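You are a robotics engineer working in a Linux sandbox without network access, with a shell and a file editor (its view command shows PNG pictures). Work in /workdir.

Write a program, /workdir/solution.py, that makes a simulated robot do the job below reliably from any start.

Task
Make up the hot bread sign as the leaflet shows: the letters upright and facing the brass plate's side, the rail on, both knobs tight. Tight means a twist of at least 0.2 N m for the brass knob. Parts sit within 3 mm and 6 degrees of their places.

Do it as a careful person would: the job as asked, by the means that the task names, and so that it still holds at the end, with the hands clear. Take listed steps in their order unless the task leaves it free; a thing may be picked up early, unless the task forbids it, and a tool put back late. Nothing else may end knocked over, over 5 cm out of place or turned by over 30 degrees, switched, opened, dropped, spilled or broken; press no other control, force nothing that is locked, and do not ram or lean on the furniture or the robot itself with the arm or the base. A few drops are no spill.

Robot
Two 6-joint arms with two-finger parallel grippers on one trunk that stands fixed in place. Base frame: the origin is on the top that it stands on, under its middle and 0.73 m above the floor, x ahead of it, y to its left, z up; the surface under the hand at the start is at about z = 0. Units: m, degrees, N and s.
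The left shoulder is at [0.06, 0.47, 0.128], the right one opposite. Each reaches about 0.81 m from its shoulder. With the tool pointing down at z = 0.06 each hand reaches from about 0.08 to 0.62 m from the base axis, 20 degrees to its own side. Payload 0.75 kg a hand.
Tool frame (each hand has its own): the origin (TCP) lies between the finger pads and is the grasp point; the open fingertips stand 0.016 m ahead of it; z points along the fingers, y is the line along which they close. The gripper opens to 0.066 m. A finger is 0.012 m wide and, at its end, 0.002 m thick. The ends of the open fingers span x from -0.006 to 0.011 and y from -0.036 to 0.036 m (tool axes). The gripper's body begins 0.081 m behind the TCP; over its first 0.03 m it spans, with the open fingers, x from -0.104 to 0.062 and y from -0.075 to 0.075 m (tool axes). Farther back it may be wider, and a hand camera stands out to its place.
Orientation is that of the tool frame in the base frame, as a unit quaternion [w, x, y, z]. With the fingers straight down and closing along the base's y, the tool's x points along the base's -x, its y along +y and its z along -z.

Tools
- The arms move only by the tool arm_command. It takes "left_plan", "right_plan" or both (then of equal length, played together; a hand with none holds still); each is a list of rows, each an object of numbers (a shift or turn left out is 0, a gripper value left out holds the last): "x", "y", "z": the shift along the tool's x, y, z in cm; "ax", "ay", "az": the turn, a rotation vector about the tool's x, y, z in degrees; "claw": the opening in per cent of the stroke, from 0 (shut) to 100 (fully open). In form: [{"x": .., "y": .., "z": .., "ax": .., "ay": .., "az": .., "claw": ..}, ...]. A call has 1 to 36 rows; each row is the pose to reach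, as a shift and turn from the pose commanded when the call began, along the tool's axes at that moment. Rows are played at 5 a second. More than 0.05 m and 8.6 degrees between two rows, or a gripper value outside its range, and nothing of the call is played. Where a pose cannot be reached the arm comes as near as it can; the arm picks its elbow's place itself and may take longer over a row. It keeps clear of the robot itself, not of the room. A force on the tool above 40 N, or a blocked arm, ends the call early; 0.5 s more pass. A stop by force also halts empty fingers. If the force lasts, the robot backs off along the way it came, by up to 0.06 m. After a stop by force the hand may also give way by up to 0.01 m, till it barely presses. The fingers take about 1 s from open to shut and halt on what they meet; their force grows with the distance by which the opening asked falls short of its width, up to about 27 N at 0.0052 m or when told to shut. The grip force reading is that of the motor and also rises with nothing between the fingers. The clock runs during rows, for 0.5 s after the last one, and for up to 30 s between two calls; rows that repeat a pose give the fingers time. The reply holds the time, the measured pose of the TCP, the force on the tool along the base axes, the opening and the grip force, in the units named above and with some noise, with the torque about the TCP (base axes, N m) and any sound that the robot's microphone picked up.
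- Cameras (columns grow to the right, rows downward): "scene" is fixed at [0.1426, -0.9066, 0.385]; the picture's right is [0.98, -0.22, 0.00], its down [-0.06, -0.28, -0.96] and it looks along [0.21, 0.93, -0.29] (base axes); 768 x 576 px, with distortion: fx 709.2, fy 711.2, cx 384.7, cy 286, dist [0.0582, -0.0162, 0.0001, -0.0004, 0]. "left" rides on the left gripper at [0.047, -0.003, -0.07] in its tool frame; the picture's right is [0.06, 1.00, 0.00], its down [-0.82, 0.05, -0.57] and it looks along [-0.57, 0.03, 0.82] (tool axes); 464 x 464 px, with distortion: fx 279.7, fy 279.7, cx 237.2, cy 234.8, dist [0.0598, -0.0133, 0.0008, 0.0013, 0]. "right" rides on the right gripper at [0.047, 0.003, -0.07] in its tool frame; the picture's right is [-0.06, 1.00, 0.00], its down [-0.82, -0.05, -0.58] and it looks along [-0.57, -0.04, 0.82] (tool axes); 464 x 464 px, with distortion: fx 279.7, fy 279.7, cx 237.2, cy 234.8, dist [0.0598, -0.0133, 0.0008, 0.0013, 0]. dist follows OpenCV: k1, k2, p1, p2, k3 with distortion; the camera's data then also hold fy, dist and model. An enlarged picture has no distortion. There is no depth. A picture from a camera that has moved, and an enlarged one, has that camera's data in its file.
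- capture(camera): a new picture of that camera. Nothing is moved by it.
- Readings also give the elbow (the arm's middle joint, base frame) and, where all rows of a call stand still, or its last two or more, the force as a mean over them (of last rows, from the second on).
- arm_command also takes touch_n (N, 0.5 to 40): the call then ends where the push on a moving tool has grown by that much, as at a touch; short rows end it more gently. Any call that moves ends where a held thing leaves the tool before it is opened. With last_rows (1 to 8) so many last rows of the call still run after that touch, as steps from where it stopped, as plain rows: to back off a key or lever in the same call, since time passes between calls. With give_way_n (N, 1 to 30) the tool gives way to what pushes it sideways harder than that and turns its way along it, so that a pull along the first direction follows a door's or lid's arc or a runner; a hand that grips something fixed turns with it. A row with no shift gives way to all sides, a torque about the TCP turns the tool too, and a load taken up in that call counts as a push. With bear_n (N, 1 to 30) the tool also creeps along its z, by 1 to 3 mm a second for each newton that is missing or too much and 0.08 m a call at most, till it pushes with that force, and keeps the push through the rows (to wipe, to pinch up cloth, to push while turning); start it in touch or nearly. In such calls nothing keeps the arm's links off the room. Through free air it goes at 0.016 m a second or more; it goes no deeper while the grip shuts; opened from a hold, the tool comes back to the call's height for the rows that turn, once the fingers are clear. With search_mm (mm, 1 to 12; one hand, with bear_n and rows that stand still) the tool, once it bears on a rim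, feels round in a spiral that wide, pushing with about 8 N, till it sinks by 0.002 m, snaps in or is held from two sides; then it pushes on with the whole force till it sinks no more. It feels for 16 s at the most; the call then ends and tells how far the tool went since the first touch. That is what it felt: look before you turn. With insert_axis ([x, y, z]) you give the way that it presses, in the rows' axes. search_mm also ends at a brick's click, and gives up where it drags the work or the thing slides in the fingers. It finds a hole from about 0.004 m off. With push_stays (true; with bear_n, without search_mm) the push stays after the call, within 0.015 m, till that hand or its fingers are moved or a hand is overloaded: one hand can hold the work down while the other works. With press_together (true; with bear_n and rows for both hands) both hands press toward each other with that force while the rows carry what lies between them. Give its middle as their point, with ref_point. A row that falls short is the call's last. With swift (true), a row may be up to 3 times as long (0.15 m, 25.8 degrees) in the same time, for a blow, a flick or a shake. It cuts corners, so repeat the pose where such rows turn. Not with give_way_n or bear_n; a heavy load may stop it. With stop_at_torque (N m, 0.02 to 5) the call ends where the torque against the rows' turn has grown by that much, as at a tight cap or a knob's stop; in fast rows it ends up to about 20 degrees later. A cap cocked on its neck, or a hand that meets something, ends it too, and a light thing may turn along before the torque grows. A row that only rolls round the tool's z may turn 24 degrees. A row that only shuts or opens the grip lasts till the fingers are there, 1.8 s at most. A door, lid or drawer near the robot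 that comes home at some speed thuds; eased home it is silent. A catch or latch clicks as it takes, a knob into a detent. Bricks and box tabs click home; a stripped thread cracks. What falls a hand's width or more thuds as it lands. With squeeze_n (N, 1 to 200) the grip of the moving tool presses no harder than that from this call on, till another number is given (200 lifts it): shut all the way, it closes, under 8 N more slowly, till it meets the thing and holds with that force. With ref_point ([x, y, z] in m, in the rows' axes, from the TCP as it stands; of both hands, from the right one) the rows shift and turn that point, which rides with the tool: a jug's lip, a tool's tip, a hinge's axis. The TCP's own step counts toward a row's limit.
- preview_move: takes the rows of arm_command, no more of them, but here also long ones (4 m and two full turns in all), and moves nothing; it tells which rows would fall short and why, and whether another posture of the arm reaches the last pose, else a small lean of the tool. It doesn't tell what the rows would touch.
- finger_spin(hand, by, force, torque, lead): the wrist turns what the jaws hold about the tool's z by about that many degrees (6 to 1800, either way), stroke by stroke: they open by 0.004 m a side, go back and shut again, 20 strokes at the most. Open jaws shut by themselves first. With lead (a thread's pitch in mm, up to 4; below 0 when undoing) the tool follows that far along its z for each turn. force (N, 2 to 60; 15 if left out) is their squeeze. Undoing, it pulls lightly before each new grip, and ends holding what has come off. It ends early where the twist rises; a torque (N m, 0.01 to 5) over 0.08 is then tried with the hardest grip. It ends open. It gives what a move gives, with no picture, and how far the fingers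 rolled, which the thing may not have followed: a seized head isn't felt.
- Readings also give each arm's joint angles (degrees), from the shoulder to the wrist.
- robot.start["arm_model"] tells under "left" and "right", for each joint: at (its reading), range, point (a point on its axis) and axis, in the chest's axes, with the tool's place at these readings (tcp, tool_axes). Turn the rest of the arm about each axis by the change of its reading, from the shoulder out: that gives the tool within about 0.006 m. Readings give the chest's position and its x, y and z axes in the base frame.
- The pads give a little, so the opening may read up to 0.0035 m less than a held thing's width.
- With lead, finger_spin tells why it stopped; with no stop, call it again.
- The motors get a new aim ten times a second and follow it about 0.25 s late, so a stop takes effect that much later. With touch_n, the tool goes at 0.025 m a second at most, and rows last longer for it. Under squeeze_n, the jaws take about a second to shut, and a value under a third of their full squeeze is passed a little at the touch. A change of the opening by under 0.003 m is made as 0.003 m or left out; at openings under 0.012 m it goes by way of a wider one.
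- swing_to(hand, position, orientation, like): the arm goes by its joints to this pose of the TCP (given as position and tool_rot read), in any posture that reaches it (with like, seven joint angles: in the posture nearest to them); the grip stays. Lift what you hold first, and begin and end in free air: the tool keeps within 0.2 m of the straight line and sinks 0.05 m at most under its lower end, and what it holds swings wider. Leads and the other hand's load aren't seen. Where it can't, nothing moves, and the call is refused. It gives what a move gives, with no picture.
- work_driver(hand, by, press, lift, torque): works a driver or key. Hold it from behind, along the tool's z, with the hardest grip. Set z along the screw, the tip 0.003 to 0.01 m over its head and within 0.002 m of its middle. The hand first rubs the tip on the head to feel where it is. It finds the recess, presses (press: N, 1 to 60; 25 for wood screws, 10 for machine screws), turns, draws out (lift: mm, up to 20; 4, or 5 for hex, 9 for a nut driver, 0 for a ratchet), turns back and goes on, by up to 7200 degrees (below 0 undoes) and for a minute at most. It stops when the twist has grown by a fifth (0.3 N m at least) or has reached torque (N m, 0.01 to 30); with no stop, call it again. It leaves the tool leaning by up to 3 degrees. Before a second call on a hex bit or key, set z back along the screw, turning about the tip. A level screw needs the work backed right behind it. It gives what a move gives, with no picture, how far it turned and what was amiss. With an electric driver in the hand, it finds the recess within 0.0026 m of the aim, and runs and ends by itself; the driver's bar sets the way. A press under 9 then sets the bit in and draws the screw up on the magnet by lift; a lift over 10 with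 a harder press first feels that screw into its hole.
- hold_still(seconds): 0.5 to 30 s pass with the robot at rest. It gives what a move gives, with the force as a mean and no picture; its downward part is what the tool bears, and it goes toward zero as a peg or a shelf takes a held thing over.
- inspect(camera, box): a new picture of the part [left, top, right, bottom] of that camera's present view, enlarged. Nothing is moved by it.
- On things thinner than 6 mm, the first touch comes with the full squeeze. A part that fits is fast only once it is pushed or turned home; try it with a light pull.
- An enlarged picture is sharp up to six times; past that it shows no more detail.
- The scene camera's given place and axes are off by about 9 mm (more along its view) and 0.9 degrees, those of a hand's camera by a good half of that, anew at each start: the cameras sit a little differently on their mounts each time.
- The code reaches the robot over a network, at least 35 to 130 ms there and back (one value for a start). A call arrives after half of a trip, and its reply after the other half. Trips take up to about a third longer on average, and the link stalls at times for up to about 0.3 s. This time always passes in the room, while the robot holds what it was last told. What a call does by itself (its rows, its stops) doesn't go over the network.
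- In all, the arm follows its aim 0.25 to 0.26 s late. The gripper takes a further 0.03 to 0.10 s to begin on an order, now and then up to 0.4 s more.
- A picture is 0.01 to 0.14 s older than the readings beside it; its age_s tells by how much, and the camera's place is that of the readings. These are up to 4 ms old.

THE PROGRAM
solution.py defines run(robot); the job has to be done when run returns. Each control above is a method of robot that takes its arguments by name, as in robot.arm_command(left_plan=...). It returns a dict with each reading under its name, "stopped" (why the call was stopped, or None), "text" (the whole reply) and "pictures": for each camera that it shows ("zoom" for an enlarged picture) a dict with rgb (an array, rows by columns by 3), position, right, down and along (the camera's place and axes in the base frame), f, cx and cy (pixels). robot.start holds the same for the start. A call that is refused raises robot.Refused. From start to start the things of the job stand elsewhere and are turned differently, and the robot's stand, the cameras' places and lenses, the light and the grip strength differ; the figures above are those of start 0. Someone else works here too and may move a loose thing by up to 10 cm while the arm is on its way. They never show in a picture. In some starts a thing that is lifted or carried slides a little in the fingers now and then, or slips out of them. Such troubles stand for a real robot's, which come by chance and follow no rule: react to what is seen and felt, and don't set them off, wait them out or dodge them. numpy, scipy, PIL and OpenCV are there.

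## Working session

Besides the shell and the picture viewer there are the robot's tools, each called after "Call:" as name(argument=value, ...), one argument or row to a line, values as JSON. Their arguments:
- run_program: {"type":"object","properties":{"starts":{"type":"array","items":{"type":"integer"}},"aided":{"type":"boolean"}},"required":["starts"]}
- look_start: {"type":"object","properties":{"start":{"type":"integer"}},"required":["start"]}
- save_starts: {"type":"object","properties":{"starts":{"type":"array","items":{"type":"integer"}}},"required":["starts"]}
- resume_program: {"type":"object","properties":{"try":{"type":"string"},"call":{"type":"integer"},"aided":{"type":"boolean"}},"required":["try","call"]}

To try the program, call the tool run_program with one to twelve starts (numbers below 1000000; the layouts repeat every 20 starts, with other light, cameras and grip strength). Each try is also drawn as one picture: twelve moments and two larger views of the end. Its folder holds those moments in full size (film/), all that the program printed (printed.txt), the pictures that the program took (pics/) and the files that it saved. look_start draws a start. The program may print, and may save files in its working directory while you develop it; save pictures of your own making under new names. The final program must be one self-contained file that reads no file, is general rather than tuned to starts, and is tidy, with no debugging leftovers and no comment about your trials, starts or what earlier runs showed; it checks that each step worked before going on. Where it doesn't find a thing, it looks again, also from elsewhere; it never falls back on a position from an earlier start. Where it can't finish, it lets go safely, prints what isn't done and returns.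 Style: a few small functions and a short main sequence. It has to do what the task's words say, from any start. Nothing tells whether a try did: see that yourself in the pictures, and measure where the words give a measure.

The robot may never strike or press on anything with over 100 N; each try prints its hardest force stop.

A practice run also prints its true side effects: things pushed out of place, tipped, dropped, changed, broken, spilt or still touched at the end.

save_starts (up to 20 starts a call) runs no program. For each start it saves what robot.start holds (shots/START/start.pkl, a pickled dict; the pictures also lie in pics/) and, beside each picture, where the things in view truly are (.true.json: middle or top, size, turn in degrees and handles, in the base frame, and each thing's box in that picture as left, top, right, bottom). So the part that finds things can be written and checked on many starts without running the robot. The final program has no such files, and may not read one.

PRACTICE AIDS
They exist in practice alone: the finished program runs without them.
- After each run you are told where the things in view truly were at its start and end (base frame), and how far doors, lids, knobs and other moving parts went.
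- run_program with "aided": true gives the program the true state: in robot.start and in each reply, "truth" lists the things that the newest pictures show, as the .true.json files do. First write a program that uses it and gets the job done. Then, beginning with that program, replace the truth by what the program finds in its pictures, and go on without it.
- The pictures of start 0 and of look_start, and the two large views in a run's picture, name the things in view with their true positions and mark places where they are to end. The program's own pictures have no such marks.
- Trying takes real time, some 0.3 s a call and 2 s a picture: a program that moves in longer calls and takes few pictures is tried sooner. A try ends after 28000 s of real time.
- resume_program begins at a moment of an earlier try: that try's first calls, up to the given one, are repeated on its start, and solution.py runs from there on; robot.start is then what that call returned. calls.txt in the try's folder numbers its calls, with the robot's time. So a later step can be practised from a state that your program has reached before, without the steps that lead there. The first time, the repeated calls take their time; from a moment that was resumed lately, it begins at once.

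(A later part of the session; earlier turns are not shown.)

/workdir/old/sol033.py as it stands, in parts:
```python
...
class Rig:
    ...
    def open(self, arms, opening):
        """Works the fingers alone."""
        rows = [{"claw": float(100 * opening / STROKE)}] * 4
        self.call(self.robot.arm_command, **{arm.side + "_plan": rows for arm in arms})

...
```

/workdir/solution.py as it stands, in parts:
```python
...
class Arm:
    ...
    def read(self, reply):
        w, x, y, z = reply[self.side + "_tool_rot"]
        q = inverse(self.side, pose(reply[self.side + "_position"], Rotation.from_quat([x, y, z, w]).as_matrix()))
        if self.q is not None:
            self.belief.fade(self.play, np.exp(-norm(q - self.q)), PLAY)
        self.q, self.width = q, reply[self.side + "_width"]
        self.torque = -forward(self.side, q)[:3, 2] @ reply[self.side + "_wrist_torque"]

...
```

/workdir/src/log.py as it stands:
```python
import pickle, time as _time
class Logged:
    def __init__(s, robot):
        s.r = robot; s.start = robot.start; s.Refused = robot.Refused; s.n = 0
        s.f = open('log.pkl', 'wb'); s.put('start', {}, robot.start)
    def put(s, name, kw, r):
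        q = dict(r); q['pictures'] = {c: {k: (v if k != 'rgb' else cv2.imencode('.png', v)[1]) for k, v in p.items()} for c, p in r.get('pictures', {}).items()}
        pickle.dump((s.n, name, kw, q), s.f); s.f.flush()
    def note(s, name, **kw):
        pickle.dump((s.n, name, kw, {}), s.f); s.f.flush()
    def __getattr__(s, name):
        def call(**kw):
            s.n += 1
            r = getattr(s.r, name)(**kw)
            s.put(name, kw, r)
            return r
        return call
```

View /workdir/pics/m.png

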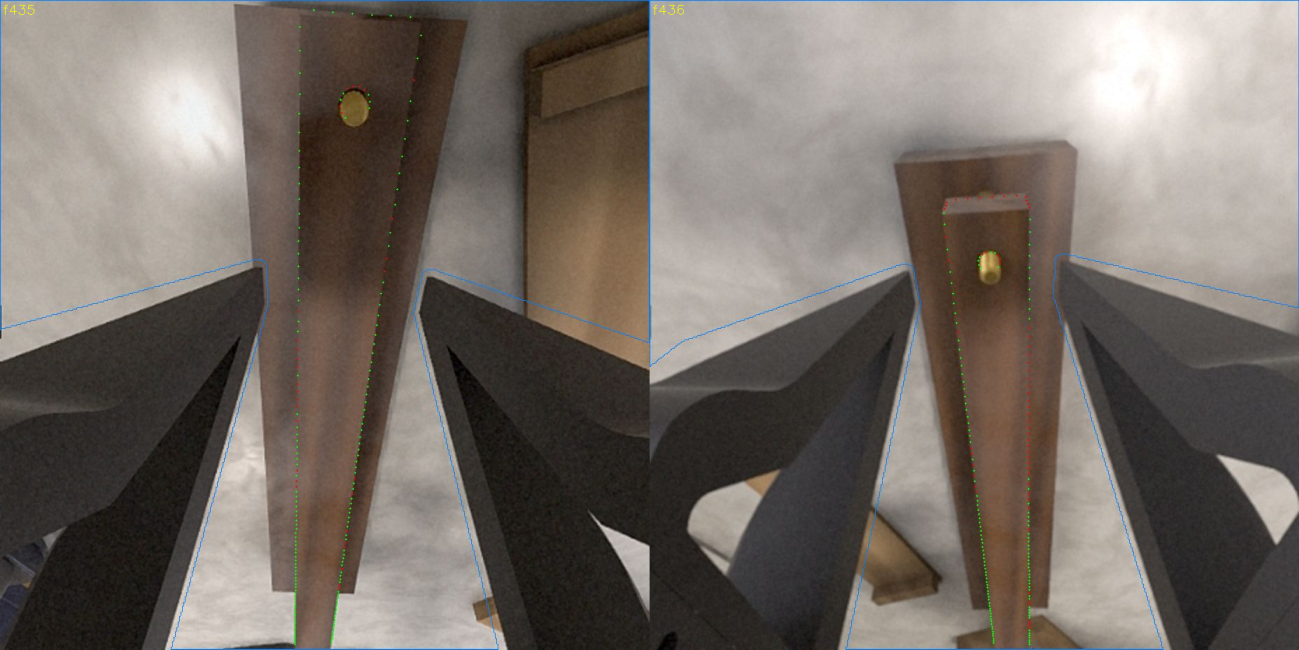

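```bash
cd /workdir && cat build.sh && ./build.sh final && wc solution.py && python -c "import ast;ast.parse(open('solution.py').read())" && cat src/p7_job.py
```

```text
#!/bin/bash
# build.sh [experiment]  -> dev solution.py ; build.sh final -> clean
cd /workdir
if [ "$1" = final ]; then cat src/p[0-9]_*.py > solution.py
else cat src/p[0-9]_*.py src/log.py ${1:+src/$1.py} src/dev.py > solution.py; fi
python3 -c "import solution"
 1778 10536 81346 solution.py


# ---------------------------------------------------------------- handling parts

GENTLY = dict(push=(0, 0, 0))


def stays_put(world, arm, thing):
    """Measures where a thing is now, unless it has gone from where it was."""
    before, view = apply(thing.pose(), thing.shape.points), world.look(arm)
    undo = world.belief.checkpoint()
    if world.sees(view, thing) and norm(apply(thing.pose(), thing.shape.points) - before, axis=1).max() < 0.008:
        return True
    undo()
    return False


def watch(world, arm, thing):
    if not stays_put(world, arm, thing):
        raise Trouble(f"the {thing.name} is no longer where it was")


def gripping(arm):
    return abs(arm.width - span(arm.load, inv(arm.grip.value))) < 0.003


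def check_grip(arms):
    if not all(map(gripping, arms)):
        raise Trouble(f"the fingers do not hold the {arms[0].load.name}")


def reach(world, part, hold):
    """Brings the open fingers round a part, looking at it on the way."""
    rig, landmark = world.rig, part.holder if isinstance(part.holder, Rack) else part
    arms = [arm for arm in rig.arms if arm.side in hold]
    park(rig, but=[arms[0], part.holder])
    for arm in arms:
        grip = hold[arm.side]
        arm.grip = Unknown(inv(grip))
        fly(rig, arm, part.pose() @ grip @ shift(z=-90) @ inv(grip), opening=opening_for(part, grip))
        watch(world, arm, landmark)
    rig.back(arms, 35, part.pose())
    for arm in arms:
        watch(world, arm, landmark)
    rig.settle(arms, part.pose(), (1, 1, 1.5))
    return arms


def shut(world, arms, part):
    """Shuts the fingers on a part, which centres it between them."""
    world.rig.stay(arms, opening=0)
    T = part.pose()
    world.belief.fix(part.place)
    for arm in arms:
        off = (inv(arm.pose()) @ T @ inv(arm.grip.value))[:3, 3]
        arm.load, arm.grip = part, Unknown(pose(off * (1, 0, 1)) @ arm.grip.value)
        part.holder, part.place = arm, arm.grip
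        world.doubt(part, spread((1, 0.6, 1), (1, 1.5, 0.7)))
    check_grip(arms)


def let_go(world, arms):
    world.rig.stay(arms, opening=opening_for(arms[0].load, inv(arms[0].grip.value)))
    for arm in arms:
        world.belief.fix(arm.grip)
        arm.load = None


def leave(world, arms, part):
    """Draws the open fingers back from a part and checks that it has stayed."""
    world.rig.back(arms, 40)
    for arm in arms:
        watch(world, arm, part)


def take(world, part, hold):
    """Grips a part, lifts it clear and measures how it sits in the fingers."""
    arms = reach(world, part, hold)
    part.last_pose = part.pose()
    shut(world, arms, part)
    if isinstance(part, Knob):  # which may lie right under an arm's shoulder
        world.rig.back(arms, 70, **GENTLY)
    else:
        world.rig.lift(arms, shift(z=25), 5, **GENTLY)
        world.rig.lift(arms, shift(z=-25) @ part.lift)
    check_grip(arms)
    for arm in arms:
        world.sees(world.look(arm), part)
    return arms


def carry(rig, arms, T):
    if len(arms) == 1:
        park(rig, but=arms)
        fly(rig, arms[0], T)
    rig.move(arms, T)
    check_grip(arms)


def release(world, arms, T):
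    """Lets go of a part on the table. A tile that keels over against a finger is stood up again."""
    part = arms[0].load
    let_go(world, arms)
    for _ in range(3):
        world.put(part, None, T, part.slack(2, 2))
        if not isinstance(part, Tile) or stays_put(world, arms[0], part) and abs(part.pose()[2, 1] - T[2, 1]) < 0.06:
            return
        for opening in (0, arms[0].width):
            world.rig.stay(arms, opening=opening)


def set_down(world, arms, T):
    rig, part = world.rig, arms[0].load
    carry(rig, arms, part.lift @ T)
    for above in (part.lift, shift(z=15)):
        rig.settle(arms, above @ T, 4)
        for arm in arms:
            view = world.look(arm)
            world.sees(view, world.base)
            world.sees(view, part)
    rig.settle(arms, shift(z=4) @ T, 1.5)
    rig.move(arms, shift(z=-2) @ T, 1.5, **GENTLY)
    release(world, arms, T)
    leave(world, arms, part)


def put_aside(world, arms):
    """Puts the part on a free spot, upright or else as it lay; the rail may also go on its rest."""
    part, hold = arms[0].load, {arm.side: inv(arm.grip.value) for arm in arms}
    obstacles = world.poses(but=part)
    as_it_lay = part.shape.lying(pose(r=part.last_pose[:3, :3])) * int(part.last_pose[2, 2] < 0.8)
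    spots = free_spots(part, obstacles, part.rests[:1] + as_it_lay)
    next_holds = part.seating_holds + part.righting_holds()
    if part is world.rail and world.rest.known():
        spots += [(0, world.rest.pose() @ shift(z=REST_TOP) @ turn(z=yaw)) for yaw in (0, 180)]
    spot = cheapest(spots, lambda spot: effort(part, hold, spot[1], obstacles)
                    + min(effort(part, next_hold, spot[1], obstacles) for next_hold in next_holds))
    if spot is None:
        raise Trouble(f"there is no room to put the {part.name} down")
    set_down(world, arms, spot[1])


def pluck(world, part, hold):
    put_aside(world, take(world, part, hold))
    part.astray = True


def drag(world, part, hold, T):
    arms = reach(world, part, hold)
    shut(world, arms, part)
    world.rig.move(arms, shift(z=1) @ T, 6, **GENTLY)
    let_go(world, arms)
    world.put(part, None, T, PUSHED)
    world.rig.back(arms, 60)
    world.sees(world.look(arms[0]), part)


def turn_upright(world, part, first, second, T):
    """One hand lifts a part that lies on its side or back. The other takes it over by its top and puts it down."""
    rig, keep_level = world.rig, part is world.rail
    giver = take(world, part, first)
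    carry(rig, giver, rolled(T, part.last_pose) if keep_level else T)
    rig.move(giver, T)
    taker = reach(world, part, second)
    shut(world, taker, part)
    let_go(world, giver)
    rig.back(giver, 90)
    park(rig, but=taker)
    rig.move(taker, rolled(T, np.eye(4)) if keep_level else T)
    put_aside(world, taker)


# ---------------------------------------------------------------- making up the sign

NUDGES = [(s * x, s * y) for x, y in ((0, 0), (1.4, 0), (0, 1.2), (1.4, 1.2), (1.4, -1.2), (2.8, 0)) for s in (-1, 1)]
WIGGLE = [turn(z=45 * k) @ shift(1 + 0.08 * k) @ turn(z=2.5 * np.cos(rad(90 * k)) - 45 * k) for k in range(16)]
JOLTED, SEATED = spread((0.5, 0.5, 0), (0, 0, 0.2)), spread((0.3, 0.3, 0.7), 0.3)
TIGHT = 0.245  # N m, with the wrist's own friction


def insert(world, arms, seat):
    """Lowers the part into its seat in the base. Where it lands on the rim, it is lifted and aimed anew."""
    rig, base, part = world.rig, world.base, arms[0].load

    def mouth(x, y, z):
        return base.pose() @ shift(x, y, z + part.depth) @ seat

    def sunk():
        return min(-arm.miss(mouth(0, 0, 0))[2] for arm in arms)

    def take_aim():
        check_grip(arms)
        world.doubt(base, JOLTED)
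        for arm in arms:
            view = world.look(arm)
            world.sees(view, base)
            if part.looseness is not None:
                world.doubt(part, part.looseness)
                if not world.sees(view, part):
                    raise Trouble(f"the {part.name} has slipped in the fingers")

    carry(rig, arms, mouth(0, 0, part.hover))
    world.doubt(base, JOLTED)
    for arm in arms:
        watch(world, arm, base)
    for nudge in NUDGES:
        take_aim()
        rig.settle(arms, mouth(*nudge, 6), (1, 1, 2), tries=2)
        take_aim()
        rig.settle(arms, mouth(*nudge, 2), (part.aim, part.aim, 1.5))
        rig.move(arms, mouth(*nudge, -5.5), 1.5, **GENTLY)
        if sunk() < 3.5 and isinstance(part, Tile):
            rig.trace(arms, [mouth(*nudge, -5) @ T for T in WIGGLE + [shift()]], **GENTLY)
        if sunk() > 3.5:
            rig.move(arms, mouth(*nudge, -part.depth - 2), 2.5, **GENTLY)
            if sunk() > part.depth - part.leeway:
                return check_grip(arms)
        rig.lift(arms, shift(z=sunk() + 6), 4, **GENTLY)
        rig.move(arms, mouth(0, 0, part.hover))
    raise Trouble(f"the {part.name} does not go in")


def bring(world, part, hold, goal, stops):
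    """Takes a part to a stop on the table, or into the base."""
    seat = inv(world.base.pose()) @ goal
    arms = take(world, part, hold)
    if stops:
        set_down(world, arms, goal)
        return
    insert(world, arms, seat)
    let_go(world, arms)
    world.put(part, world.base, seat, SEATED)
    world.doubt(world.base, JOLTED)
    if isinstance(part, Tile):  # Seen edge on, it would look much the same upright and on its side.
        world.rig.back(arms, 40)
        review(world, part, trusted=True)
    else:
        leave(world, arms, part)


def advance(world, part):
    """Takes a part one step toward its seat: rights it, moves it on or frees it."""
    for planner, action in ((meeting, turn_upright), (route, bring), (slide, drag), (way_out, pluck)):
        if plan := planner(world, part):
            part.failed_holds.append(plan[0])
            action(world, part, *plan)
            part.failed_holds.pop()
            return
    raise Trouble(f"the {part.name} cannot be gripped where it lies")


def sits_in(world, part, seat):
    off = inv(world.base.pose() @ seat) @ part.pose()
    return norm(off[:2, 3]) < 3 * MM and -9 < off[2, 3] / MM < part.leeway and norm(rotvec(off)) < rad(20)


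def install(world, part):
    for _ in range(8):
        locate(world, [world.base, part.root()])
        for seat in part.seats:
            if sits_in(world, part, seat):
                sunk = min(0, (inv(world.base.pose() @ seat) @ part.pose())[2, 3])
                return world.put(part, world.base, seat @ pose((0, 0, sunk)))
        advance(world, part)
    raise Trouble(f"the {part.name} gets no nearer to its seat")


def stroke(rig, arm):
    """Turns the knob, pressing on it, as far as the wrist goes. Where the twist rises, gives three readings of it."""
    twists = []
    rig.stay([arm], opening=0)
    rig.stay([arm], push=(0, 0, -7))
    while arm.q[5] < rad(140) and len(twists) < 3 and arm.width > KNOB.size[0] - 0.0014:
        rig.roll(arm, 8 if twists else 22)
        if twists or arm.torque > 0.18:
            twists.append(arm.torque)
    return twists


def fasten(world, knob):
    """Sets a knob on its post and screws it down, gripping it anew for each stroke, until it is tight on the rail."""
    install(world, knob)
    rig, base, post, firm = world.rig, world.base, knob.place.value[:2, 3], 0
    hold = min(knob.turning_holds, key=lambda hold: effort(knob, hold, knob.pose(), world.poses(but=knob)))
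    world.doubt(knob, SEATED)
    [arm] = reach(world, knob, hold)
    for _ in range(16):
        if not firm or arm.q[5] > rad(60):
            rig.roll(arm, -158 - deg(arm.q[5]))
            rig.anchor([arm])
        place = inv(base.pose()) @ arm.tip()
        world.put(knob, base, pose((*post, knob.place.value[2, 3])) @ turn(z=heading(place)), SEATED)
        world.doubt(base, JOLTED)
        watch(world, arm, knob)
        rig.settle([arm], knob.pose(), (0.6, 0.6, 1.2), tries=4)
        height = arm.tip()[2, 3]
        twists = stroke(rig, arm)
        knob.place.value = shift(z=np.clip((arm.tip()[2, 3] - height) / MM, -0.85, 0)) @ knob.place.value
        rig.stay([arm], opening=opening_for(knob, hold[arm.side]))
        if knob.place.value[2, 3] < (RAIL_TOP + 2.5) * MM:
            firm += sum(twist > TIGHT for twist in twists)
        if firm >= 3:
            return leave(world, [arm], knob)
    raise Trouble("the knob does not come tight")


# ---------------------------------------------------------------- the job

ATTEMPTS = 8


def draw_back(world):
    """Gets the hands away from whatever they touch. A part that is no longer between the fingers is lost."""
    rig = world.rig
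    for arm in rig.arms:
        part = arm.load
        if part and not gripping(arm):
            let_go(world, [arm])
            if not any(other.load is part for other in rig.arms):
                world.lose(part)
        elif not part:
            rig.stay([arm], opening=min(arm.width + 0.01, STROKE))
    with suppress(Trouble):
        rig.back(rig.arms, 50)


def recover(world, parts, trust_base):
    """Frees the hands and looks anew at the base and at the parts in hand."""
    draw_back(world)
    for thing in dict.fromkeys([*set(parts) & {world.rail}, world.base, *(part.root() for part in parts), *parts]):
        if holding := [arm for arm in world.rig.arms if arm.load is thing]:
            put_aside(world, holding)
        else:
            review(world, thing, trusted=trust_base if thing is world.base else isinstance(thing.holder, Thing))


def persist(world, step, *parts):
    """Does a step, and tries it again after a setback."""
    for attempt in range(ATTEMPTS):
        try:
            if attempt:
                recover(world, parts, trust_base=attempt % 3 > 0)
            return step(world, *parts)
        except Trouble as trouble:
            print("Setback:", trouble)
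    raise Trouble("too many setbacks")


def survey(world):
    """Finds the things on the table and reads the letters."""
    locate(world, [world.base])
    for arm in world.rig.arms:
        calibrate(world, arm)
    find(world, [world.leaflet, world.rail, world.rest, *world.racks, *world.knobs])
    locate(world, [world.rail, *world.racks, *world.knobs])
    for rack in world.racks:
        read_rack(world, rack)
    if Counter(WORD) - Counter(tile.letter for tile in world.tiles):
        for rack in world.racks:
            world.lose(rack)
        raise Trouble("some letters were not found")


def set_letters(world):
    persist(world, survey)
    for letter, x in zip(WORD, SLOT_X):
        slot = apply(world.base.pose(), (x * MM, 0, 0))
        tile = min((tile for tile in world.tiles if tile.letter == letter and not tile.seats),
                   key=lambda tile: norm(tile.centre() - slot))
        tile.seats = [shift(x, 0, SLOT_FLOOR)]
        persist(world, install, tile)


def put_rail_on(world):
    persist(world, install, world.rail)


def screw_knobs_on(world):
    posts = sorted((-POST_X, POST_X), key=lambda x: (world.base.pose() @ shift(x))[1, 3])
    for knob, x in zip(sorted(world.knobs, key=lambda knob: knob.centre()[1]), posts):
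        knob.seats = [shift(x, 0, POST_TIP - knob.depth) @ turn(z=yaw) for yaw in ANY_YAW]
        persist(world, fasten, knob)


def stand_down(world):
    """Puts down whatever the hands still hold and takes them clear."""
    holding = [arm for arm in world.rig.arms if arm.load]
    with suppress(Trouble):
        if holding:
            put_aside(world, holding)
    with suppress(Trouble):
        draw_back(world)
        park(world.rig)


def run(robot):
    world = World(robot)
    to_do = {"the letters": set_letters, "the rail": put_rail_on, "the knobs": screw_knobs_on}
    try:
        for name, step in list(to_do.items()):
            step(world)
            del to_do[name]
    except Trouble as trouble:
        print(f"Not done: {', '.join(to_do)} ({trouble}).")
    stand_down(world)
```

Call:
run_program(
  starts=[220,224,227,228,230,232,234,236,222,229,235,238],
)

```text
start 220: the program ran to its end; ended at 1185 s after 969 calls; force stops 0; side effects: none; picture: runs/039_start220/film.png
truly, at the start (base frame, m): sign base middle [0.291, 0.0, 0.048], turned -84.0 degrees; letter e tile middle [0.231, 0.373, 0.035], turned -67.0 degrees; letter q tile middle [0.249, 0.33, 0.035], turned -67.0 degrees; letter t tile middle [0.286, 0.396, 0.055], turned -67.0 degrees; letter n tile middle [0.304, 0.354, 0.055], turned -67.0 degrees; letter u tile middle [0.227, -0.301, 0.035], turned -85.0 degrees; letter p tile middle [0.231, -0.347, 0.035], turned -85.0 degrees; letter o tile middle [0.287, -0.296, 0.055], turned -85.0 degrees; letter e tile middle [0.29, -0.342, 0.055], turned -85.0 degrees; accented letter a tile middle [0.294, -0.388, 0.055], turned -85.0 degrees; sign rail middle [0.438, -0.003, 0.026], turned -89.0 degrees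; brass knob middle [0.512, 0.215, 0.013], turned -165.0 degrees; brass knob middle [0.52, -0.387, 0.013], turned -123.0 degrees; rail rest middle [0.438, -0.003, 0.009], turned -89.0 degrees; letter block middle [0.261, -0.345, 0.018], turned -85.0 degrees; letter r tile middle [0.234, -0.393, 0.035], turned -85.0 degrees
truly, at the end (base frame, m): sign base middle [0.288, 0.001, 0.048], turned -84.0 degrees; letter e tile middle [0.304, -0.153, 0.045], turned -84.0 degrees; letter q tile middle [0.285, 0.025, 0.045], turned -84.0 degrees; letter t tile middle [0.3, -0.117, 0.045], turned -84.0 degrees; letter n tile middle [0.296, -0.081, 0.045], turned -84.0 degrees; letter u tile middle [0.288, -0.01, 0.045], turned -84.0 degrees; letter p tile middle [0.271, 0.155, 0.045], turned -84.0 degrees; letter o tile middle [0.279, 0.084, 0.045], turned -84.0 degrees; letter e tile middle [0.292, -0.046, 0.045], turned -84.0 degrees; accented letter a tile middle [0.275, 0.119, 0.045], turned -84.0 degrees; sign rail middle [0.288, 0.0, 0.077], turned -84.0 degrees; brass knob middle [0.268, 0.192, 0.098], turned 94.0 degrees; brass knob middle [0.308, -0.19, 0.098], turned -130.0 degrees; letter f tile middle [0.323, 0.311, 0.055], turned -67.0 degrees; letter block middle [0.278, 0.342, 0.018], turned -67.0 degrees; letter r tile middle [0.235, -0.393, 0.035], turned -85.0 degrees

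start 224: the program ran to its end; ended at 1148 s after 938 calls; force stops 0; side effects: none; picture: runs/039_start224/film.png
truly, at the start (base frame, m): sign base middle [0.232, -0.029, 0.048], turned 73.0 degrees; letter e tile middle [0.285, 0.371, 0.035], turned -71.0 degrees; letter q tile middle [0.3, 0.328, 0.035], turned -71.0 degrees; letter t tile middle [0.342, 0.391, 0.055], turned -71.0 degrees; letter n tile middle [0.357, 0.348, 0.055], turned -71.0 degrees; letter u tile middle [0.248, -0.339, 0.035], turned -58.0 degrees; letter p tile middle [0.273, -0.378, 0.035], turned -58.0 degrees; letter o tile middle [0.299, -0.307, 0.055], turned -58.0 degrees; letter e tile middle [0.324, -0.346, 0.055], turned -58.0 degrees; accented letter a tile middle [0.348, -0.385, 0.055], turned -58.0 degrees; sign rail middle [0.421, 0.022, 0.026], turned -89.0 degrees; brass knob middle [0.498, -0.085, 0.013], turned -80.0 degrees; brass knob middle [0.54, -0.297, 0.013], turned -136.0 degrees; letter r tile middle [0.298, -0.417, 0.035], turned -58.0 degrees; letter block middle [0.299, -0.362, 0.018], turned -58.0 degrees; letter block middle [0.329, 0.338, 0.018], turned -71.0 degrees
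truly, at the end (base frame, m): sign base middle [0.23, -0.028, 0.048], turned 74.0 degrees; letter e tile middle [0.244, 0.017, 0.045], turned 74.0 degrees; letter q tile middle [0.224, -0.052, 0.045], turned 74.0 degrees; letter t tile middle [0.264, 0.086, 0.045], turned 74.0 degrees; letter n tile middle [0.253, 0.051, 0.045], turned 74.0 degrees; letter u tile middle [0.233, -0.017, 0.045], turned 73.0 degrees; letter p tile middle [0.187, -0.177, 0.045], turned 74.0 degrees; letter o tile middle [0.207, -0.108, 0.045], turned 74.0 degrees; letter e tile middle [0.274, 0.12, 0.045], turned 74.0 degrees; accented letter a tile middle [0.197, -0.142, 0.045], turned 74.0 degrees; sign rail middle [0.23, -0.028, 0.078], turned -106.0 degrees; brass knob middle [0.284, 0.156, 0.099], turned -78.0 degrees; brass knob middle [0.176, -0.212, 0.098], turned -43.0 degrees; letter r tile middle [0.297, -0.417, 0.035], turned -58.0 degrees; letter f tile middle [0.372, 0.304, 0.055], turned -70.0 degrees; letter block middle [0.329, 0.338, 0.018], turned -70.0 degrees

start 227: the program ran to its end; ended at 1285 s after 1016 calls; force stops 0; side effects: none; picture: runs/039_start227/film.png
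truly, at the start (base frame, m): sign base middle [0.191, 0.096, 0.048], turned -85.0 degrees; letter e tile middle [0.223, 0.487, 0.035], turned -93.0 degrees; letter q tile middle [0.22, 0.441, 0.035], turned -93.0 degrees; letter t tile middle [0.283, 0.483, 0.055], turned -93.0 degrees; letter n tile middle [0.28, 0.437, 0.055], turned -93.0 degrees; letter u tile middle [0.199, -0.216, 0.035], turned -67.0 degrees; letter p tile middle [0.217, -0.258, 0.035], turned -67.0 degrees; letter o tile middle [0.254, -0.193, 0.055], turned -67.0 degrees; letter e tile middle [0.272, -0.235, 0.055], turned -67.0 degrees; accented letter a tile middle [0.29, -0.277, 0.055], turned -67.0 degrees; sign rail middle [0.311, 0.1, 0.026], turned -85.0 degrees; brass knob middle [0.454, -0.234, 0.013], turned 153.0 degrees; rail rest middle [0.311, 0.1, 0.009], turned -85.0 degrees; letter block middle [0.245, -0.246, 0.018], turned -67.0 degrees; letter r tile middle [0.235, -0.301, 0.035], turned -67.0 degrees; leaflet middle [0.571, 0.117, 0.133], turned -78.0 degrees
truly, at the end (base frame, m): sign base middle [0.189, 0.095, 0.048], turned -85.0 degrees; letter e tile middle [0.203, -0.059, 0.045], turned -85.0 degrees; letter q tile middle [0.187, 0.121, 0.045], turned -85.0 degrees; letter t tile middle [0.199, -0.023, 0.045], turned -86.0 degrees; letter n tile middle [0.196, 0.012, 0.045], turned -85.0 degrees; letter u tile middle [0.19, 0.085, 0.045], turned -85.0 degrees; letter p tile middle [0.176, 0.25, 0.045], turned -85.0 degrees; letter o tile middle [0.182, 0.178, 0.045], turned -85.0 degrees; letter e tile middle [0.193, 0.049, 0.045], turned -85.0 degrees; accented letter a tile middle [0.179, 0.214, 0.045], turned -85.0 degrees; sign rail middle [0.189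, 0.095, 0.078], turned -85.0 degrees; brass knob middle [0.173, 0.287, 0.098], turned -51.0 degrees; brass knob middle [0.206, -0.096, 0.098], turned 175.0 degrees; letter f tile middle [0.277, 0.391, 0.055], turned -94.0 degrees; letter a tile middle [0.217, 0.395, 0.035], turned -93.0 degrees; letter block middle [0.25, 0.439, 0.018], turned -94.0 degrees

start 228: the program ran to its end; ended at 1358 s after 1075 calls; force stops 0; side effects: none; picture: runs/039_start228/film.png
truly, at the start (base frame, m): sign base middle [0.237, 0.119, 0.048], turned -89.0 degrees; letter e tile middle [0.262, 0.52, 0.035], turned -58.0 degrees; letter q tile middle [0.286, 0.481, 0.035], turned -58.0 degrees; letter t tile middle [0.312, 0.552, 0.055], turned -58.0 degrees; letter n tile middle [0.337, 0.513, 0.055], turned -58.0 degrees; letter u tile middle [0.202, -0.217, 0.035], turned -70.0 degrees; letter p tile middle [0.218, -0.26, 0.035], turned -70.0 degrees; letter o tile middle [0.259, -0.197, 0.055], turned -70.0 degrees; letter e tile middle [0.274, -0.24, 0.055], turned -70.0 degrees; accented letter a tile middle [0.29, -0.283, 0.055], turned -70.0 degrees; sign rail middle [0.388, 0.097, 0.026], turned -78.0 degrees; brass knob middle [0.47, 0.432, 0.013], turned 132.0 degrees; brass knob middle [0.475, -0.168, 0.013], turned -105.0 degrees; rail rest middle [0.376, 0.112, 0.009], turned -97.0 degrees; letter block middle [0.247, -0.25, 0.018], turned -70.0 degrees; letter r tile middle [0.234, -0.304, 0.035], turned -70.0 degrees
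truly, at the end (base frame, m): sign base middle [0.236, 0.119, 0.048], turned -89.0 degrees; letter e tile middle [0.238, -0.036, 0.045], turned -90.0 degrees; letter q tile middle [0.235, 0.143, 0.045], turned -89.0 degrees; letter t tile middle [0.237, -0.001, 0.045], turned -89.0 degrees; letter n tile middle [0.237, 0.036, 0.045], turned -89.0 degrees; letter u tile middle [0.236, 0.108, 0.045], turned -89.0 degrees; letter p tile middle [0.233, 0.273, 0.045], turned -89.0 degrees; letter o tile middle [0.234, 0.201, 0.045], turned -89.0 degrees; letter e tile middle [0.236, 0.072, 0.045], turned -89.0 degrees; accented letter a tile middle [0.234, 0.237, 0.045], turned -89.0 degrees; sign rail middle [0.236, 0.119, 0.078], turned -89.0 degrees; brass knob middle [0.233, 0.311, 0.098], turned 32.0 degrees; brass knob middle [0.238, -0.073, 0.099], turned 123.0 degrees; letter f tile middle [0.361, 0.474, 0.055], turned -58.0 degrees; letter a tile middle [0.311, 0.442, 0.035], turned -58.0 degrees; letter block middle [0.312, 0.497, 0.018], turned -58.0 degrees
Setback: the knob has slipped in the fingers

start 230: the program ran to its end; ended at 1408 s after 1124 calls; force stops 0; side effects: none; picture: runs/039_start230/film.png
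truly, at the start (base frame, m): sign base middle [0.21, 0.089, 0.048], turned 85.0 degrees; letter e tile middle [0.231, 0.483, 0.035], turned -106.0 degrees; letter q tile middle [0.219, 0.439, 0.035], turned -106.0 degrees; letter t tile middle [0.289, 0.467, 0.055], turned -106.0 degrees; letter n tile middle [0.277, 0.423, 0.055], turned -106.0 degrees; letter u tile middle [0.107, -0.211, 0.035], turned -103.0 degrees; letter p tile middle [0.097, -0.256, 0.035], turned -103.0 degrees; letter o tile middle [0.165, -0.225, 0.055], turned -103.0 degrees; letter e tile middle [0.155, -0.27, 0.055], turned -103.0 degrees; accented letter a tile middle [0.145, -0.315, 0.055], turned -103.0 degrees; sign rail middle [0.415, 0.058, 0.013], turned -95.0 degrees; brass knob middle [0.369, 0.38, 0.013], turned -139.0 degrees; brass knob middle [0.253, -0.33, 0.013], turned 149.0 degrees; rail rest middle [0.346, 0.068, 0.009], turned -89.0 degrees; leaflet middle [0.555, 0.131, 0.133], turned -88.0 degrees; letter f tile middle [0.264, 0.378, 0.055], turned -106.0 degrees
truly, at the end (base frame, m): sign base middle [0.21, 0.088, 0.048], turned 85.0 degrees; letter e tile middle [0.215, 0.135, 0.045], turned 85.0 degrees; letter q tile middle [0.209, 0.063, 0.045], turned 85.0 degrees; letter t tile middle [0.221, 0.207, 0.045], turned 85.0 degrees; letter n tile middle [0.218, 0.17, 0.045], turned 85.0 degrees; letter u tile middle [0.212, 0.099, 0.045], turned 85.0 degrees; letter p tile middle [0.197, -0.066, 0.045], turned 85.0 degrees; letter o tile middle [0.203, 0.005, 0.045], turned 85.0 degrees; letter e tile middle [0.224, 0.243, 0.045], turned 85.0 degrees; accented letter a tile middle [0.2, -0.031, 0.045], turned 85.0 degrees; sign rail middle [0.211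, 0.088, 0.078], turned -95.0 degrees; brass knob middle [0.227, 0.279, 0.099], turned 86.0 degrees; brass knob middle [0.193, -0.103, 0.099], turned 108.0 degrees; letter f tile middle [0.264, 0.378, 0.055], turned -106.0 degrees; letter a tile middle [0.206, 0.394, 0.035], turned -106.0 degrees; letter block middle [0.248, 0.431, 0.018], turned -106.0 degrees

start 232: the program ran to its end; ended at 1221 s after 995 calls; force stops 0; side effects: none; picture: runs/039_start232/film.png
truly, at the start (base frame, m): sign base middle [0.276, -0.008, 0.048], turned -89.0 degrees; letter e tile middle [0.204, 0.417, 0.035], turned -74.0 degrees; letter q tile middle [0.217, 0.373, 0.035], turned -74.0 degrees; letter t tile middle [0.262, 0.434, 0.055], turned -74.0 degrees; letter n tile middle [0.274, 0.389, 0.055], turned -74.0 degrees; letter u tile middle [0.21, -0.319, 0.035], turned -88.0 degrees; letter p tile middle [0.212, -0.365, 0.035], turned -88.0 degrees; letter o tile middle [0.27, -0.317, 0.055], turned -88.0 degrees; letter e tile middle [0.272, -0.363, 0.055], turned -88.0 degrees; accented letter a tile middle [0.274, -0.409, 0.055], turned -88.0 degrees; sign rail middle [0.172, -0.028, 0.008], turned 88.0 degrees; brass knob middle [0.357, 0.268, 0.013], turned -25.0 degrees; brass knob middle [0.495, -0.268, 0.013], turned -13.0 degrees; rail rest middle [0.38, 0.02, 0.009], turned -90.0 degrees; leaflet middle [0.532, 0.033, 0.133], turned -91.0 degrees; letter block middle [0.243, -0.364, 0.018], turned -88.0 degrees
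truly, at the end (base frame, m): sign base middle [0.274, -0.008, 0.048], turned -90.0 degrees; letter e tile middle [0.274, -0.163, 0.045], turned -90.0 degrees; letter t tile middle [0.274, -0.127, 0.045], turned -90.0 degrees; letter u tile middle [0.274, -0.019, 0.045], turned -90.0 degrees; letter p tile middle [0.273, 0.147, 0.045], turned -90.0 degrees; letter o tile middle [0.273, 0.075, 0.045], turned -90.0 degrees; letter e tile middle [0.274, -0.055, 0.045], turned -90.0 degrees; accented letter a tile middle [0.273, 0.111, 0.045], turned -90.0 degrees; sign rail middle [0.275, -0.008, 0.077], turned 90.0 degrees; brass knob middle [0.273, 0.184, 0.098], turned -128.0 degrees; letter r tile middle [0.215, -0.411, 0.035], turned -88.0 degrees; letter f tile middle [0.287, 0.345, 0.055], turned -74.0 degrees; letter block middle [0.246, 0.381, 0.018], turned -74.0 degrees; letter a tile middle [0.229, 0.328, 0.035], turned -74.0 degrees; letter block middle [0.243, -0.364, 0.018], turned -88.0 degrees

start 234: the program ran to its end; ended at 1403 s after 1122 calls; force stops 0; side effects: none; picture: runs/039_start234/film.png
truly, at the start (base frame, m): sign base middle [0.293, -0.025, 0.048], turned -90.0 degrees; letter e tile middle [0.256, 0.34, 0.035], turned -55.0 degrees; letter q tile middle [0.283, 0.302, 0.035], turned -55.0 degrees; letter t tile middle [0.305, 0.374, 0.055], turned -55.0 degrees; letter n tile middle [0.332, 0.337, 0.055], turned -55.0 degrees; letter u tile middle [0.226, -0.369, 0.035], turned -86.0 degrees; letter p tile middle [0.23, -0.414, 0.035], turned -86.0 degrees; letter o tile middle [0.286, -0.364, 0.055], turned -86.0 degrees; letter e tile middle [0.29, -0.41, 0.055], turned -86.0 degrees;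 accented letter a tile middle [0.293, -0.456, 0.055], turned -86.0 degrees; sign rail middle [0.509, 0.044, 0.008], turned -91.0 degrees; brass knob middle [0.573, 0.262, 0.013], turned 131.0 degrees; brass knob middle [0.365, -0.111, 0.013], turned -90.0 degrees; letter f tile middle [0.358, 0.299, 0.055], turned -55.0 degrees; letter block middle [0.308, 0.32, 0.018], turned -55.0 degrees; letter a tile middle [0.309, 0.265, 0.035], turned -55.0 degrees
truly, at the end (base frame, m): sign base middle [0.291, -0.024, 0.048], turned -90.0 degrees; letter e tile middle [0.291, -0.179, 0.045], turned -90.0 degrees; letter q tile middle [0.29, 0.001, 0.045], turned -90.0 degrees; letter t tile middle [0.291, -0.143, 0.045], turned -90.0 degrees; letter n tile middle [0.29, -0.107, 0.045], turned -90.0 degrees; letter u tile middle [0.291, -0.036, 0.045], turned -90.0 degrees; letter p tile middle [0.29, 0.131, 0.045], turned -90.0 degrees; letter o tile middle [0.29, 0.059, 0.045], turned -90.0 degrees; letter e tile middle [0.29, -0.072, 0.045], turned -90.0 degrees; accented letter a tile middle [0.291, 0.094, 0.045], turned -90.0 degrees; sign rail middle [0.292, -0.024, 0.077], turned 90.0 degrees; brass knob middle [0.291, 0.168, 0.098], turned -151.0 degrees; brass knob middle [0.291, -0.216, 0.098], turned -180.0 degrees; letter r tile middle [0.235, -0.46, 0.035], turned -86.0 degrees; letter block middle [0.262, -0.412, 0.018], turned -85.0 degrees; letter f tile middle [0.359, 0.299, 0.055], turned -55.0 degrees

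start 236: the program ran to its end; ended at 1125 s after 913 calls; force stops 0; side effects: none; picture: runs/039_start236/film.png
truly, at the start (base frame, m): sign base middle [0.215, 0.05, 0.048], turned 72.0 degrees; letter e tile middle [0.377, 0.428, 0.035], turned -77.0 degrees; letter q tile middle [0.388, 0.383, 0.035], turned -77.0 degrees; letter t tile middle [0.435, 0.441, 0.055], turned -77.0 degrees; letter n tile middle [0.446, 0.397, 0.055], turned -77.0 degrees; letter u tile middle [0.256, -0.235, 0.035], turned -104.0 degrees; letter p tile middle [0.246, -0.28, 0.035], turned -104.0 degrees; letter o tile middle [0.315, -0.249, 0.055], turned -104.0 degrees; letter e tile middle [0.304, -0.294, 0.055], turned -104.0 degrees; accented letter a tile middle [0.293, -0.338, 0.055], turned -104.0 degrees; sign rail middle [0.419, 0.039, 0.026], turned -93.0 degrees; brass knob middle [0.185, 0.37, 0.013], turned 18.0 degrees; brass knob middle [0.573, -0.258, 0.013], turned -48.0 degrees; rail rest middle [0.419, 0.039, 0.009], turned -93.0 degrees; letter block middle [0.275, -0.287, 0.018], turned -104.0 degrees; letter r tile middle [0.235, -0.324, 0.035], turned -104.0 degrees
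truly, at the end (base frame, m): sign base middle [0.212, 0.05, 0.048], turned 73.0 degrees; letter e tile middle [0.226, 0.095, 0.045], turned 73.0 degrees; letter q tile middle [0.205, 0.026, 0.045], turned 73.0 degrees; letter t tile middle [0.248, 0.163, 0.045], turned 73.0 degrees; letter n tile middle [0.237, 0.129, 0.045], turned 73.0 degrees; letter u tile middle [0.216, 0.061, 0.045], turned 73.0 degrees; letter p tile middle [0.167, -0.098, 0.045], turned 73.0 degrees; letter o tile middle [0.188, -0.03, 0.045], turned 74.0 degrees; letter e tile middle [0.258, 0.198, 0.045], turned 73.0 degrees; accented letter a tile middle [0.177, -0.063, 0.045], turned 73.0 degrees; sign rail middle [0.212, 0.05, 0.078], turned -107.0 degrees; brass knob middle [0.269, 0.233, 0.099], turned -102.0 degrees; brass knob middle [0.155, -0.133, 0.098], turned 7.0 degrees; letter r tile middle [0.235, -0.324, 0.035], turned -104.0 degrees; letter a tile middle [0.398, 0.338, 0.035], turned -77.0 degrees; letter f tile middle [0.457, 0.352, 0.055], turned -77.0 degrees

start 222: the program ran to its end; ended at 1089 s after 915 calls; force stops 0; side effects: none; picture: runs/039_start222/film.png
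truly, at the start (base frame, m): sign base middle [0.25, 0.021, 0.048], turned 73.0 degrees; letter e tile middle [0.307, 0.442, 0.035], turned -79.0 degrees; letter q tile middle [0.316, 0.397, 0.035], turned -79.0 degrees; letter t tile middle [0.366, 0.453, 0.055], turned -79.0 degrees; letter n tile middle [0.375, 0.408, 0.055], turned -79.0 degrees; letter u tile middle [0.376, -0.314, 0.035], turned -53.0 degrees; letter p tile middle [0.403, -0.351, 0.035], turned -53.0 degrees; letter o tile middle [0.424, -0.279, 0.055], turned -53.0 degrees; letter e tile middle [0.451, -0.316, 0.055], turned -53.0 degrees; accented letter a tile middle [0.479, -0.353, 0.055], turned -53.0 degrees; sign rail middle [0.417, 0.07, 0.026], turned -88.0 degrees; brass knob middle [0.497, 0.157, 0.013], turned 89.0 degrees; brass knob middle [0.185, -0.422, 0.013], turned 96.0 degrees; letter block middle [0.428, -0.333, 0.018], turned -53.0 degrees; letter r tile middle [0.431, -0.388, 0.035], turned -53.0 degrees; letter block middle [0.346, 0.402, 0.018], turned -79.0 degrees
truly, at the end (base frame, m): sign base middle [0.248, 0.018, 0.048], turned 73.0 degrees; letter u tile middle [0.251, 0.029, 0.045], turned 74.0 degrees; letter p tile middle [0.204, -0.13, 0.045], turned 73.0 degrees; letter o tile middle [0.225, -0.061, 0.045], turned 73.0 degrees; letter e tile middle [0.293, 0.167, 0.045], turned 74.0 degrees; accented letter a tile middle [0.214, -0.096, 0.045], turned 74.0 degrees; sign rail middle [0.248, 0.019, 0.077], turned -107.0 degrees; brass knob middle [0.302, 0.202, 0.098], turned -175.0 degrees; brass knob middle [0.193, -0.166, 0.098], turned -88.0 degrees; letter f tile middle [0.384, 0.363, 0.055], turned -79.0 degrees; letter a tile middle [0.325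, 0.351, 0.035], turned -79.0 degrees; letter block middle [0.346, 0.402, 0.018], turned -79.0 degrees; letter r tile middle [0.432, -0.387, 0.035], turned -54.0 degrees; letter block middle [0.43, -0.332, 0.018], turned -54.0 degrees

start 229: the program ran to its end; ended at 1207 s after 1013 calls; force stops 0; side effects: none; picture: runs/039_start229/film.png
truly, at the start (base frame, m): sign base middle [0.202, -0.068, 0.048], turned -92.0 degrees; letter e tile middle [0.339, 0.402, 0.035], turned -118.0 degrees; letter q tile middle [0.318, 0.361, 0.035], turned -118.0 degrees; letter t tile middle [0.392, 0.373, 0.055], turned -118.0 degrees; letter n tile middle [0.371, 0.333, 0.055], turned -118.0 degrees; letter u tile middle [0.361, -0.306, 0.035], turned -85.0 degrees; letter p tile middle [0.365, -0.352, 0.035], turned -85.0 degrees; letter o tile middle [0.421, -0.301, 0.055], turned -85.0 degrees; letter e tile middle [0.425, -0.347, 0.055], turned -85.0 degrees; accented letter a tile middle [0.428, -0.393, 0.055], turned -85.0 degrees; sign rail middle [0.376, 0.029, 0.026], turned -67.0 degrees; brass knob middle [0.107, 0.297, 0.013], turned 139.0 degrees; brass knob middle [0.4, -0.209, 0.013], turned -95.0 degrees; letter r tile middle [0.369, -0.398, 0.035], turned -85.0 degrees; letter block middle [0.395, -0.349, 0.018], turned -85.0 degrees; letter block middle [0.345, 0.347, 0.018], turned -118.0 degrees
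truly, at the end (base frame, m): sign base middle [0.201, -0.068, 0.048], turned -91.0 degrees; letter e tile middle [0.196, -0.223, 0.045], turned -91.0 degrees; letter q tile middle [0.201, -0.043, 0.045], turned -91.0 degrees; letter t tile middle [0.197, -0.187, 0.045], turned -91.0 degrees; letter n tile middle [0.198, -0.151, 0.045], turned -91.0 degrees; letter u tile middle [0.2, -0.079, 0.045], turned -91.0 degrees; letter p tile middle [0.204, 0.087, 0.045], turned -91.0 degrees; letter o tile middle [0.202, 0.015, 0.045], turned -91.0 degrees; letter e tile middle [0.199, -0.115, 0.045], turned -91.0 degrees; accented letter a tile middle [0.203, 0.051, 0.045], turned -91.0 degrees; sign rail middle [0.201, -0.068, 0.078], turned -91.0 degrees; brass knob middle [0.205, 0.124, 0.099], turned 130.0 degrees; brass knob middle [0.196, -0.26, 0.099], turned -139.0 degrees; letter r tile middle [0.37, -0.398, 0.035], turned -85.0 degrees; letter a tile middle [0.298, 0.321, 0.035], turned -118.0 degrees; letter f tile middle [0.351, 0.292, 0.055], turned -118.0 degrees

start 235: the program ran to its end; ended at 1255 s after 1006 calls; force stops 0; side effects: none; picture: runs/039_start235/film.png
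truly, at the start (base frame, m): sign base middle [0.256, -0.005, 0.048], turned -94.0 degrees; letter e tile middle [0.202, 0.439, 0.035], turned -105.0 degrees; letter q tile middle [0.19, 0.395, 0.035], turned -105.0 degrees; letter t tile middle [0.26, 0.423, 0.055], turned -105.0 degrees; letter n tile middle [0.247, 0.379, 0.055], turned -105.0 degrees; letter u tile middle [0.194, -0.322, 0.035], turned -68.0 degrees; letter p tile middle [0.211, -0.364, 0.035], turned -68.0 degrees; letter o tile middle [0.25, -0.3, 0.055], turned -68.0 degrees; letter e tile middle [0.267, -0.342, 0.055], turned -68.0 degrees; accented letter a tile middle [0.284, -0.385, 0.055], turned -68.0 degrees; sign rail middle [0.405, -0.036, 0.026], turned -90.0 degrees; brass knob middle [0.547, 0.297, 0.013], turned -4.0 degrees; brass knob middle [0.47, -0.346, 0.013], turned -41.0 degrees; rail rest middle [0.405, -0.036, 0.009], turned -90.0 degrees; leaflet middle [0.588, -0.061, 0.133], turned -88.0 degrees; letter block middle [0.24, -0.353, 0.018], turned -68.0 degrees
truly, at the end (base frame, m): sign base middle [0.254, -0.006, 0.048], turned -95.0 degrees; letter e tile middle [0.241, -0.16, 0.045], turned -95.0 degrees; letter q tile middle [0.256, 0.019, 0.045], turned -94.0 degrees; letter t tile middle [0.244, -0.124, 0.045], turned -95.0 degrees; letter n tile middle [0.247, -0.088, 0.045], turned -95.0 degrees; letter u tile middle [0.253, -0.017, 0.045], turned -94.0 degrees; letter p tile middle [0.267, 0.149, 0.045], turned -95.0 degrees; letter o tile middle [0.261, 0.078, 0.045], turned -95.0 degrees; letter e tile middle [0.25, -0.052, 0.045], turned -94.0 degrees; accented letter a tile middle [0.264, 0.113, 0.045], turned -94.0 degrees; sign rail middle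 [0.255, -0.005, 0.077], turned -95.0 degrees; brass knob middle [0.27, 0.186, 0.098], turned -28.0 degrees; brass knob middle [0.239, -0.197, 0.098], turned -58.0 degrees; letter f tile middle [0.236, 0.334, 0.055], turned -105.0 degrees; letter block middle [0.22, 0.386, 0.018], turned -105.0 degrees; letter a tile middle [0.178, 0.35, 0.035], turned -105.0 degrees

start 238: the program ran to its end; ended at 1294 s after 1044 calls; force stops 0; side effects: none; picture: runs/039_start238/film.png
truly, at the start (base frame, m): sign base middle [0.273, -0.004, 0.048], turned -85.0 degrees; letter e tile middle [0.295, 0.387, 0.035], turned -72.0 degrees; letter q tile middle [0.31, 0.344, 0.035], turned -72.0 degrees; letter t tile middle [0.352, 0.406, 0.055], turned -72.0 degrees; letter n tile middle [0.367, 0.362, 0.055], turned -72.0 degrees; letter u tile middle [0.336, -0.298, 0.035], turned -124.0 degrees; letter p tile middle [0.311, -0.336, 0.035], turned -124.0 degrees; letter o tile middle [0.386, -0.331, 0.055], turned -124.0 degrees; letter e tile middle [0.36, -0.37, 0.055], turned -124.0 degrees; accented letter a tile middle [0.335, -0.408, 0.055], turned -124.0 degrees; sign rail middle [0.158, -0.037, 0.008], turned -91.0 degrees; brass knob middle [0.538, 0.304, 0.013], turned 4.0 degrees; brass knob middle [0.394, -0.18, 0.013], turned -7.0 degrees; letter r tile middle [0.285, -0.374, 0.035], turned -124.0 degrees; letter block middle [0.336, -0.353, 0.018], turned -124.0 degrees; letter block middle [0.339, 0.353, 0.018], turned -72.0 degrees
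truly, at the end (base frame, m): sign base middle [0.271, -0.005, 0.048], turned -86.0 degrees; letter q tile middle [0.269, 0.02, 0.045], turned -86.0 degrees; letter u tile middle [0.272, -0.016, 0.045], turned -86.0 degrees; letter p tile middle [0.26, 0.15, 0.045], turned -86.0 degrees; letter o tile middle [0.265, 0.078, 0.045], turned -86.0 degrees; letter e tile middle [0.274, -0.052, 0.045], turned -86.0 degrees; accented letter a tile middle [0.262, 0.114, 0.045], turned -87.0 degrees; sign rail middle [0.272, -0.004, 0.077], turned -86.0 degrees; brass knob middle [0.258, 0.187, 0.098], turned -58.0 degrees; letter r tile middle [0.286, -0.375, 0.035], turned -124.0 degrees; letter f tile middle [0.381, 0.318, 0.055], turned -72.0 degrees; letter block middle [0.337, -0.354, 0.018], turned -124.0 degrees; letter block middle [0.339, 0.353, 0.018], turned -72.0 degrees; letter a tile middle [0.324, 0.3, 0.035], turned -72.0 degrees
```

```bash
cd /workdir && cp solution.py old/final039.py && ls runs/039_start232 runs/039_start232/film && cat runs/039_start232/printed.txt | head -20; ls runs/039_start232/pics | tail -8
```

```text
runs/039_start232:
calls.txt
film
film.png
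pics
printed.txt
solution.py

runs/039_start232/film:
00_0s.png
01_38s.png
02_90s.png
03_132s.png
04_199s.png
05_277s.png
06_430s.png
07_592s.png
08_734s.png
09_859s.png
10_1056s.png
11_1221s.png
918_left.json
918_left.png
941_left.json
941_left.png
962_left.json
962_left.png
982_left.json
982_left.png
```

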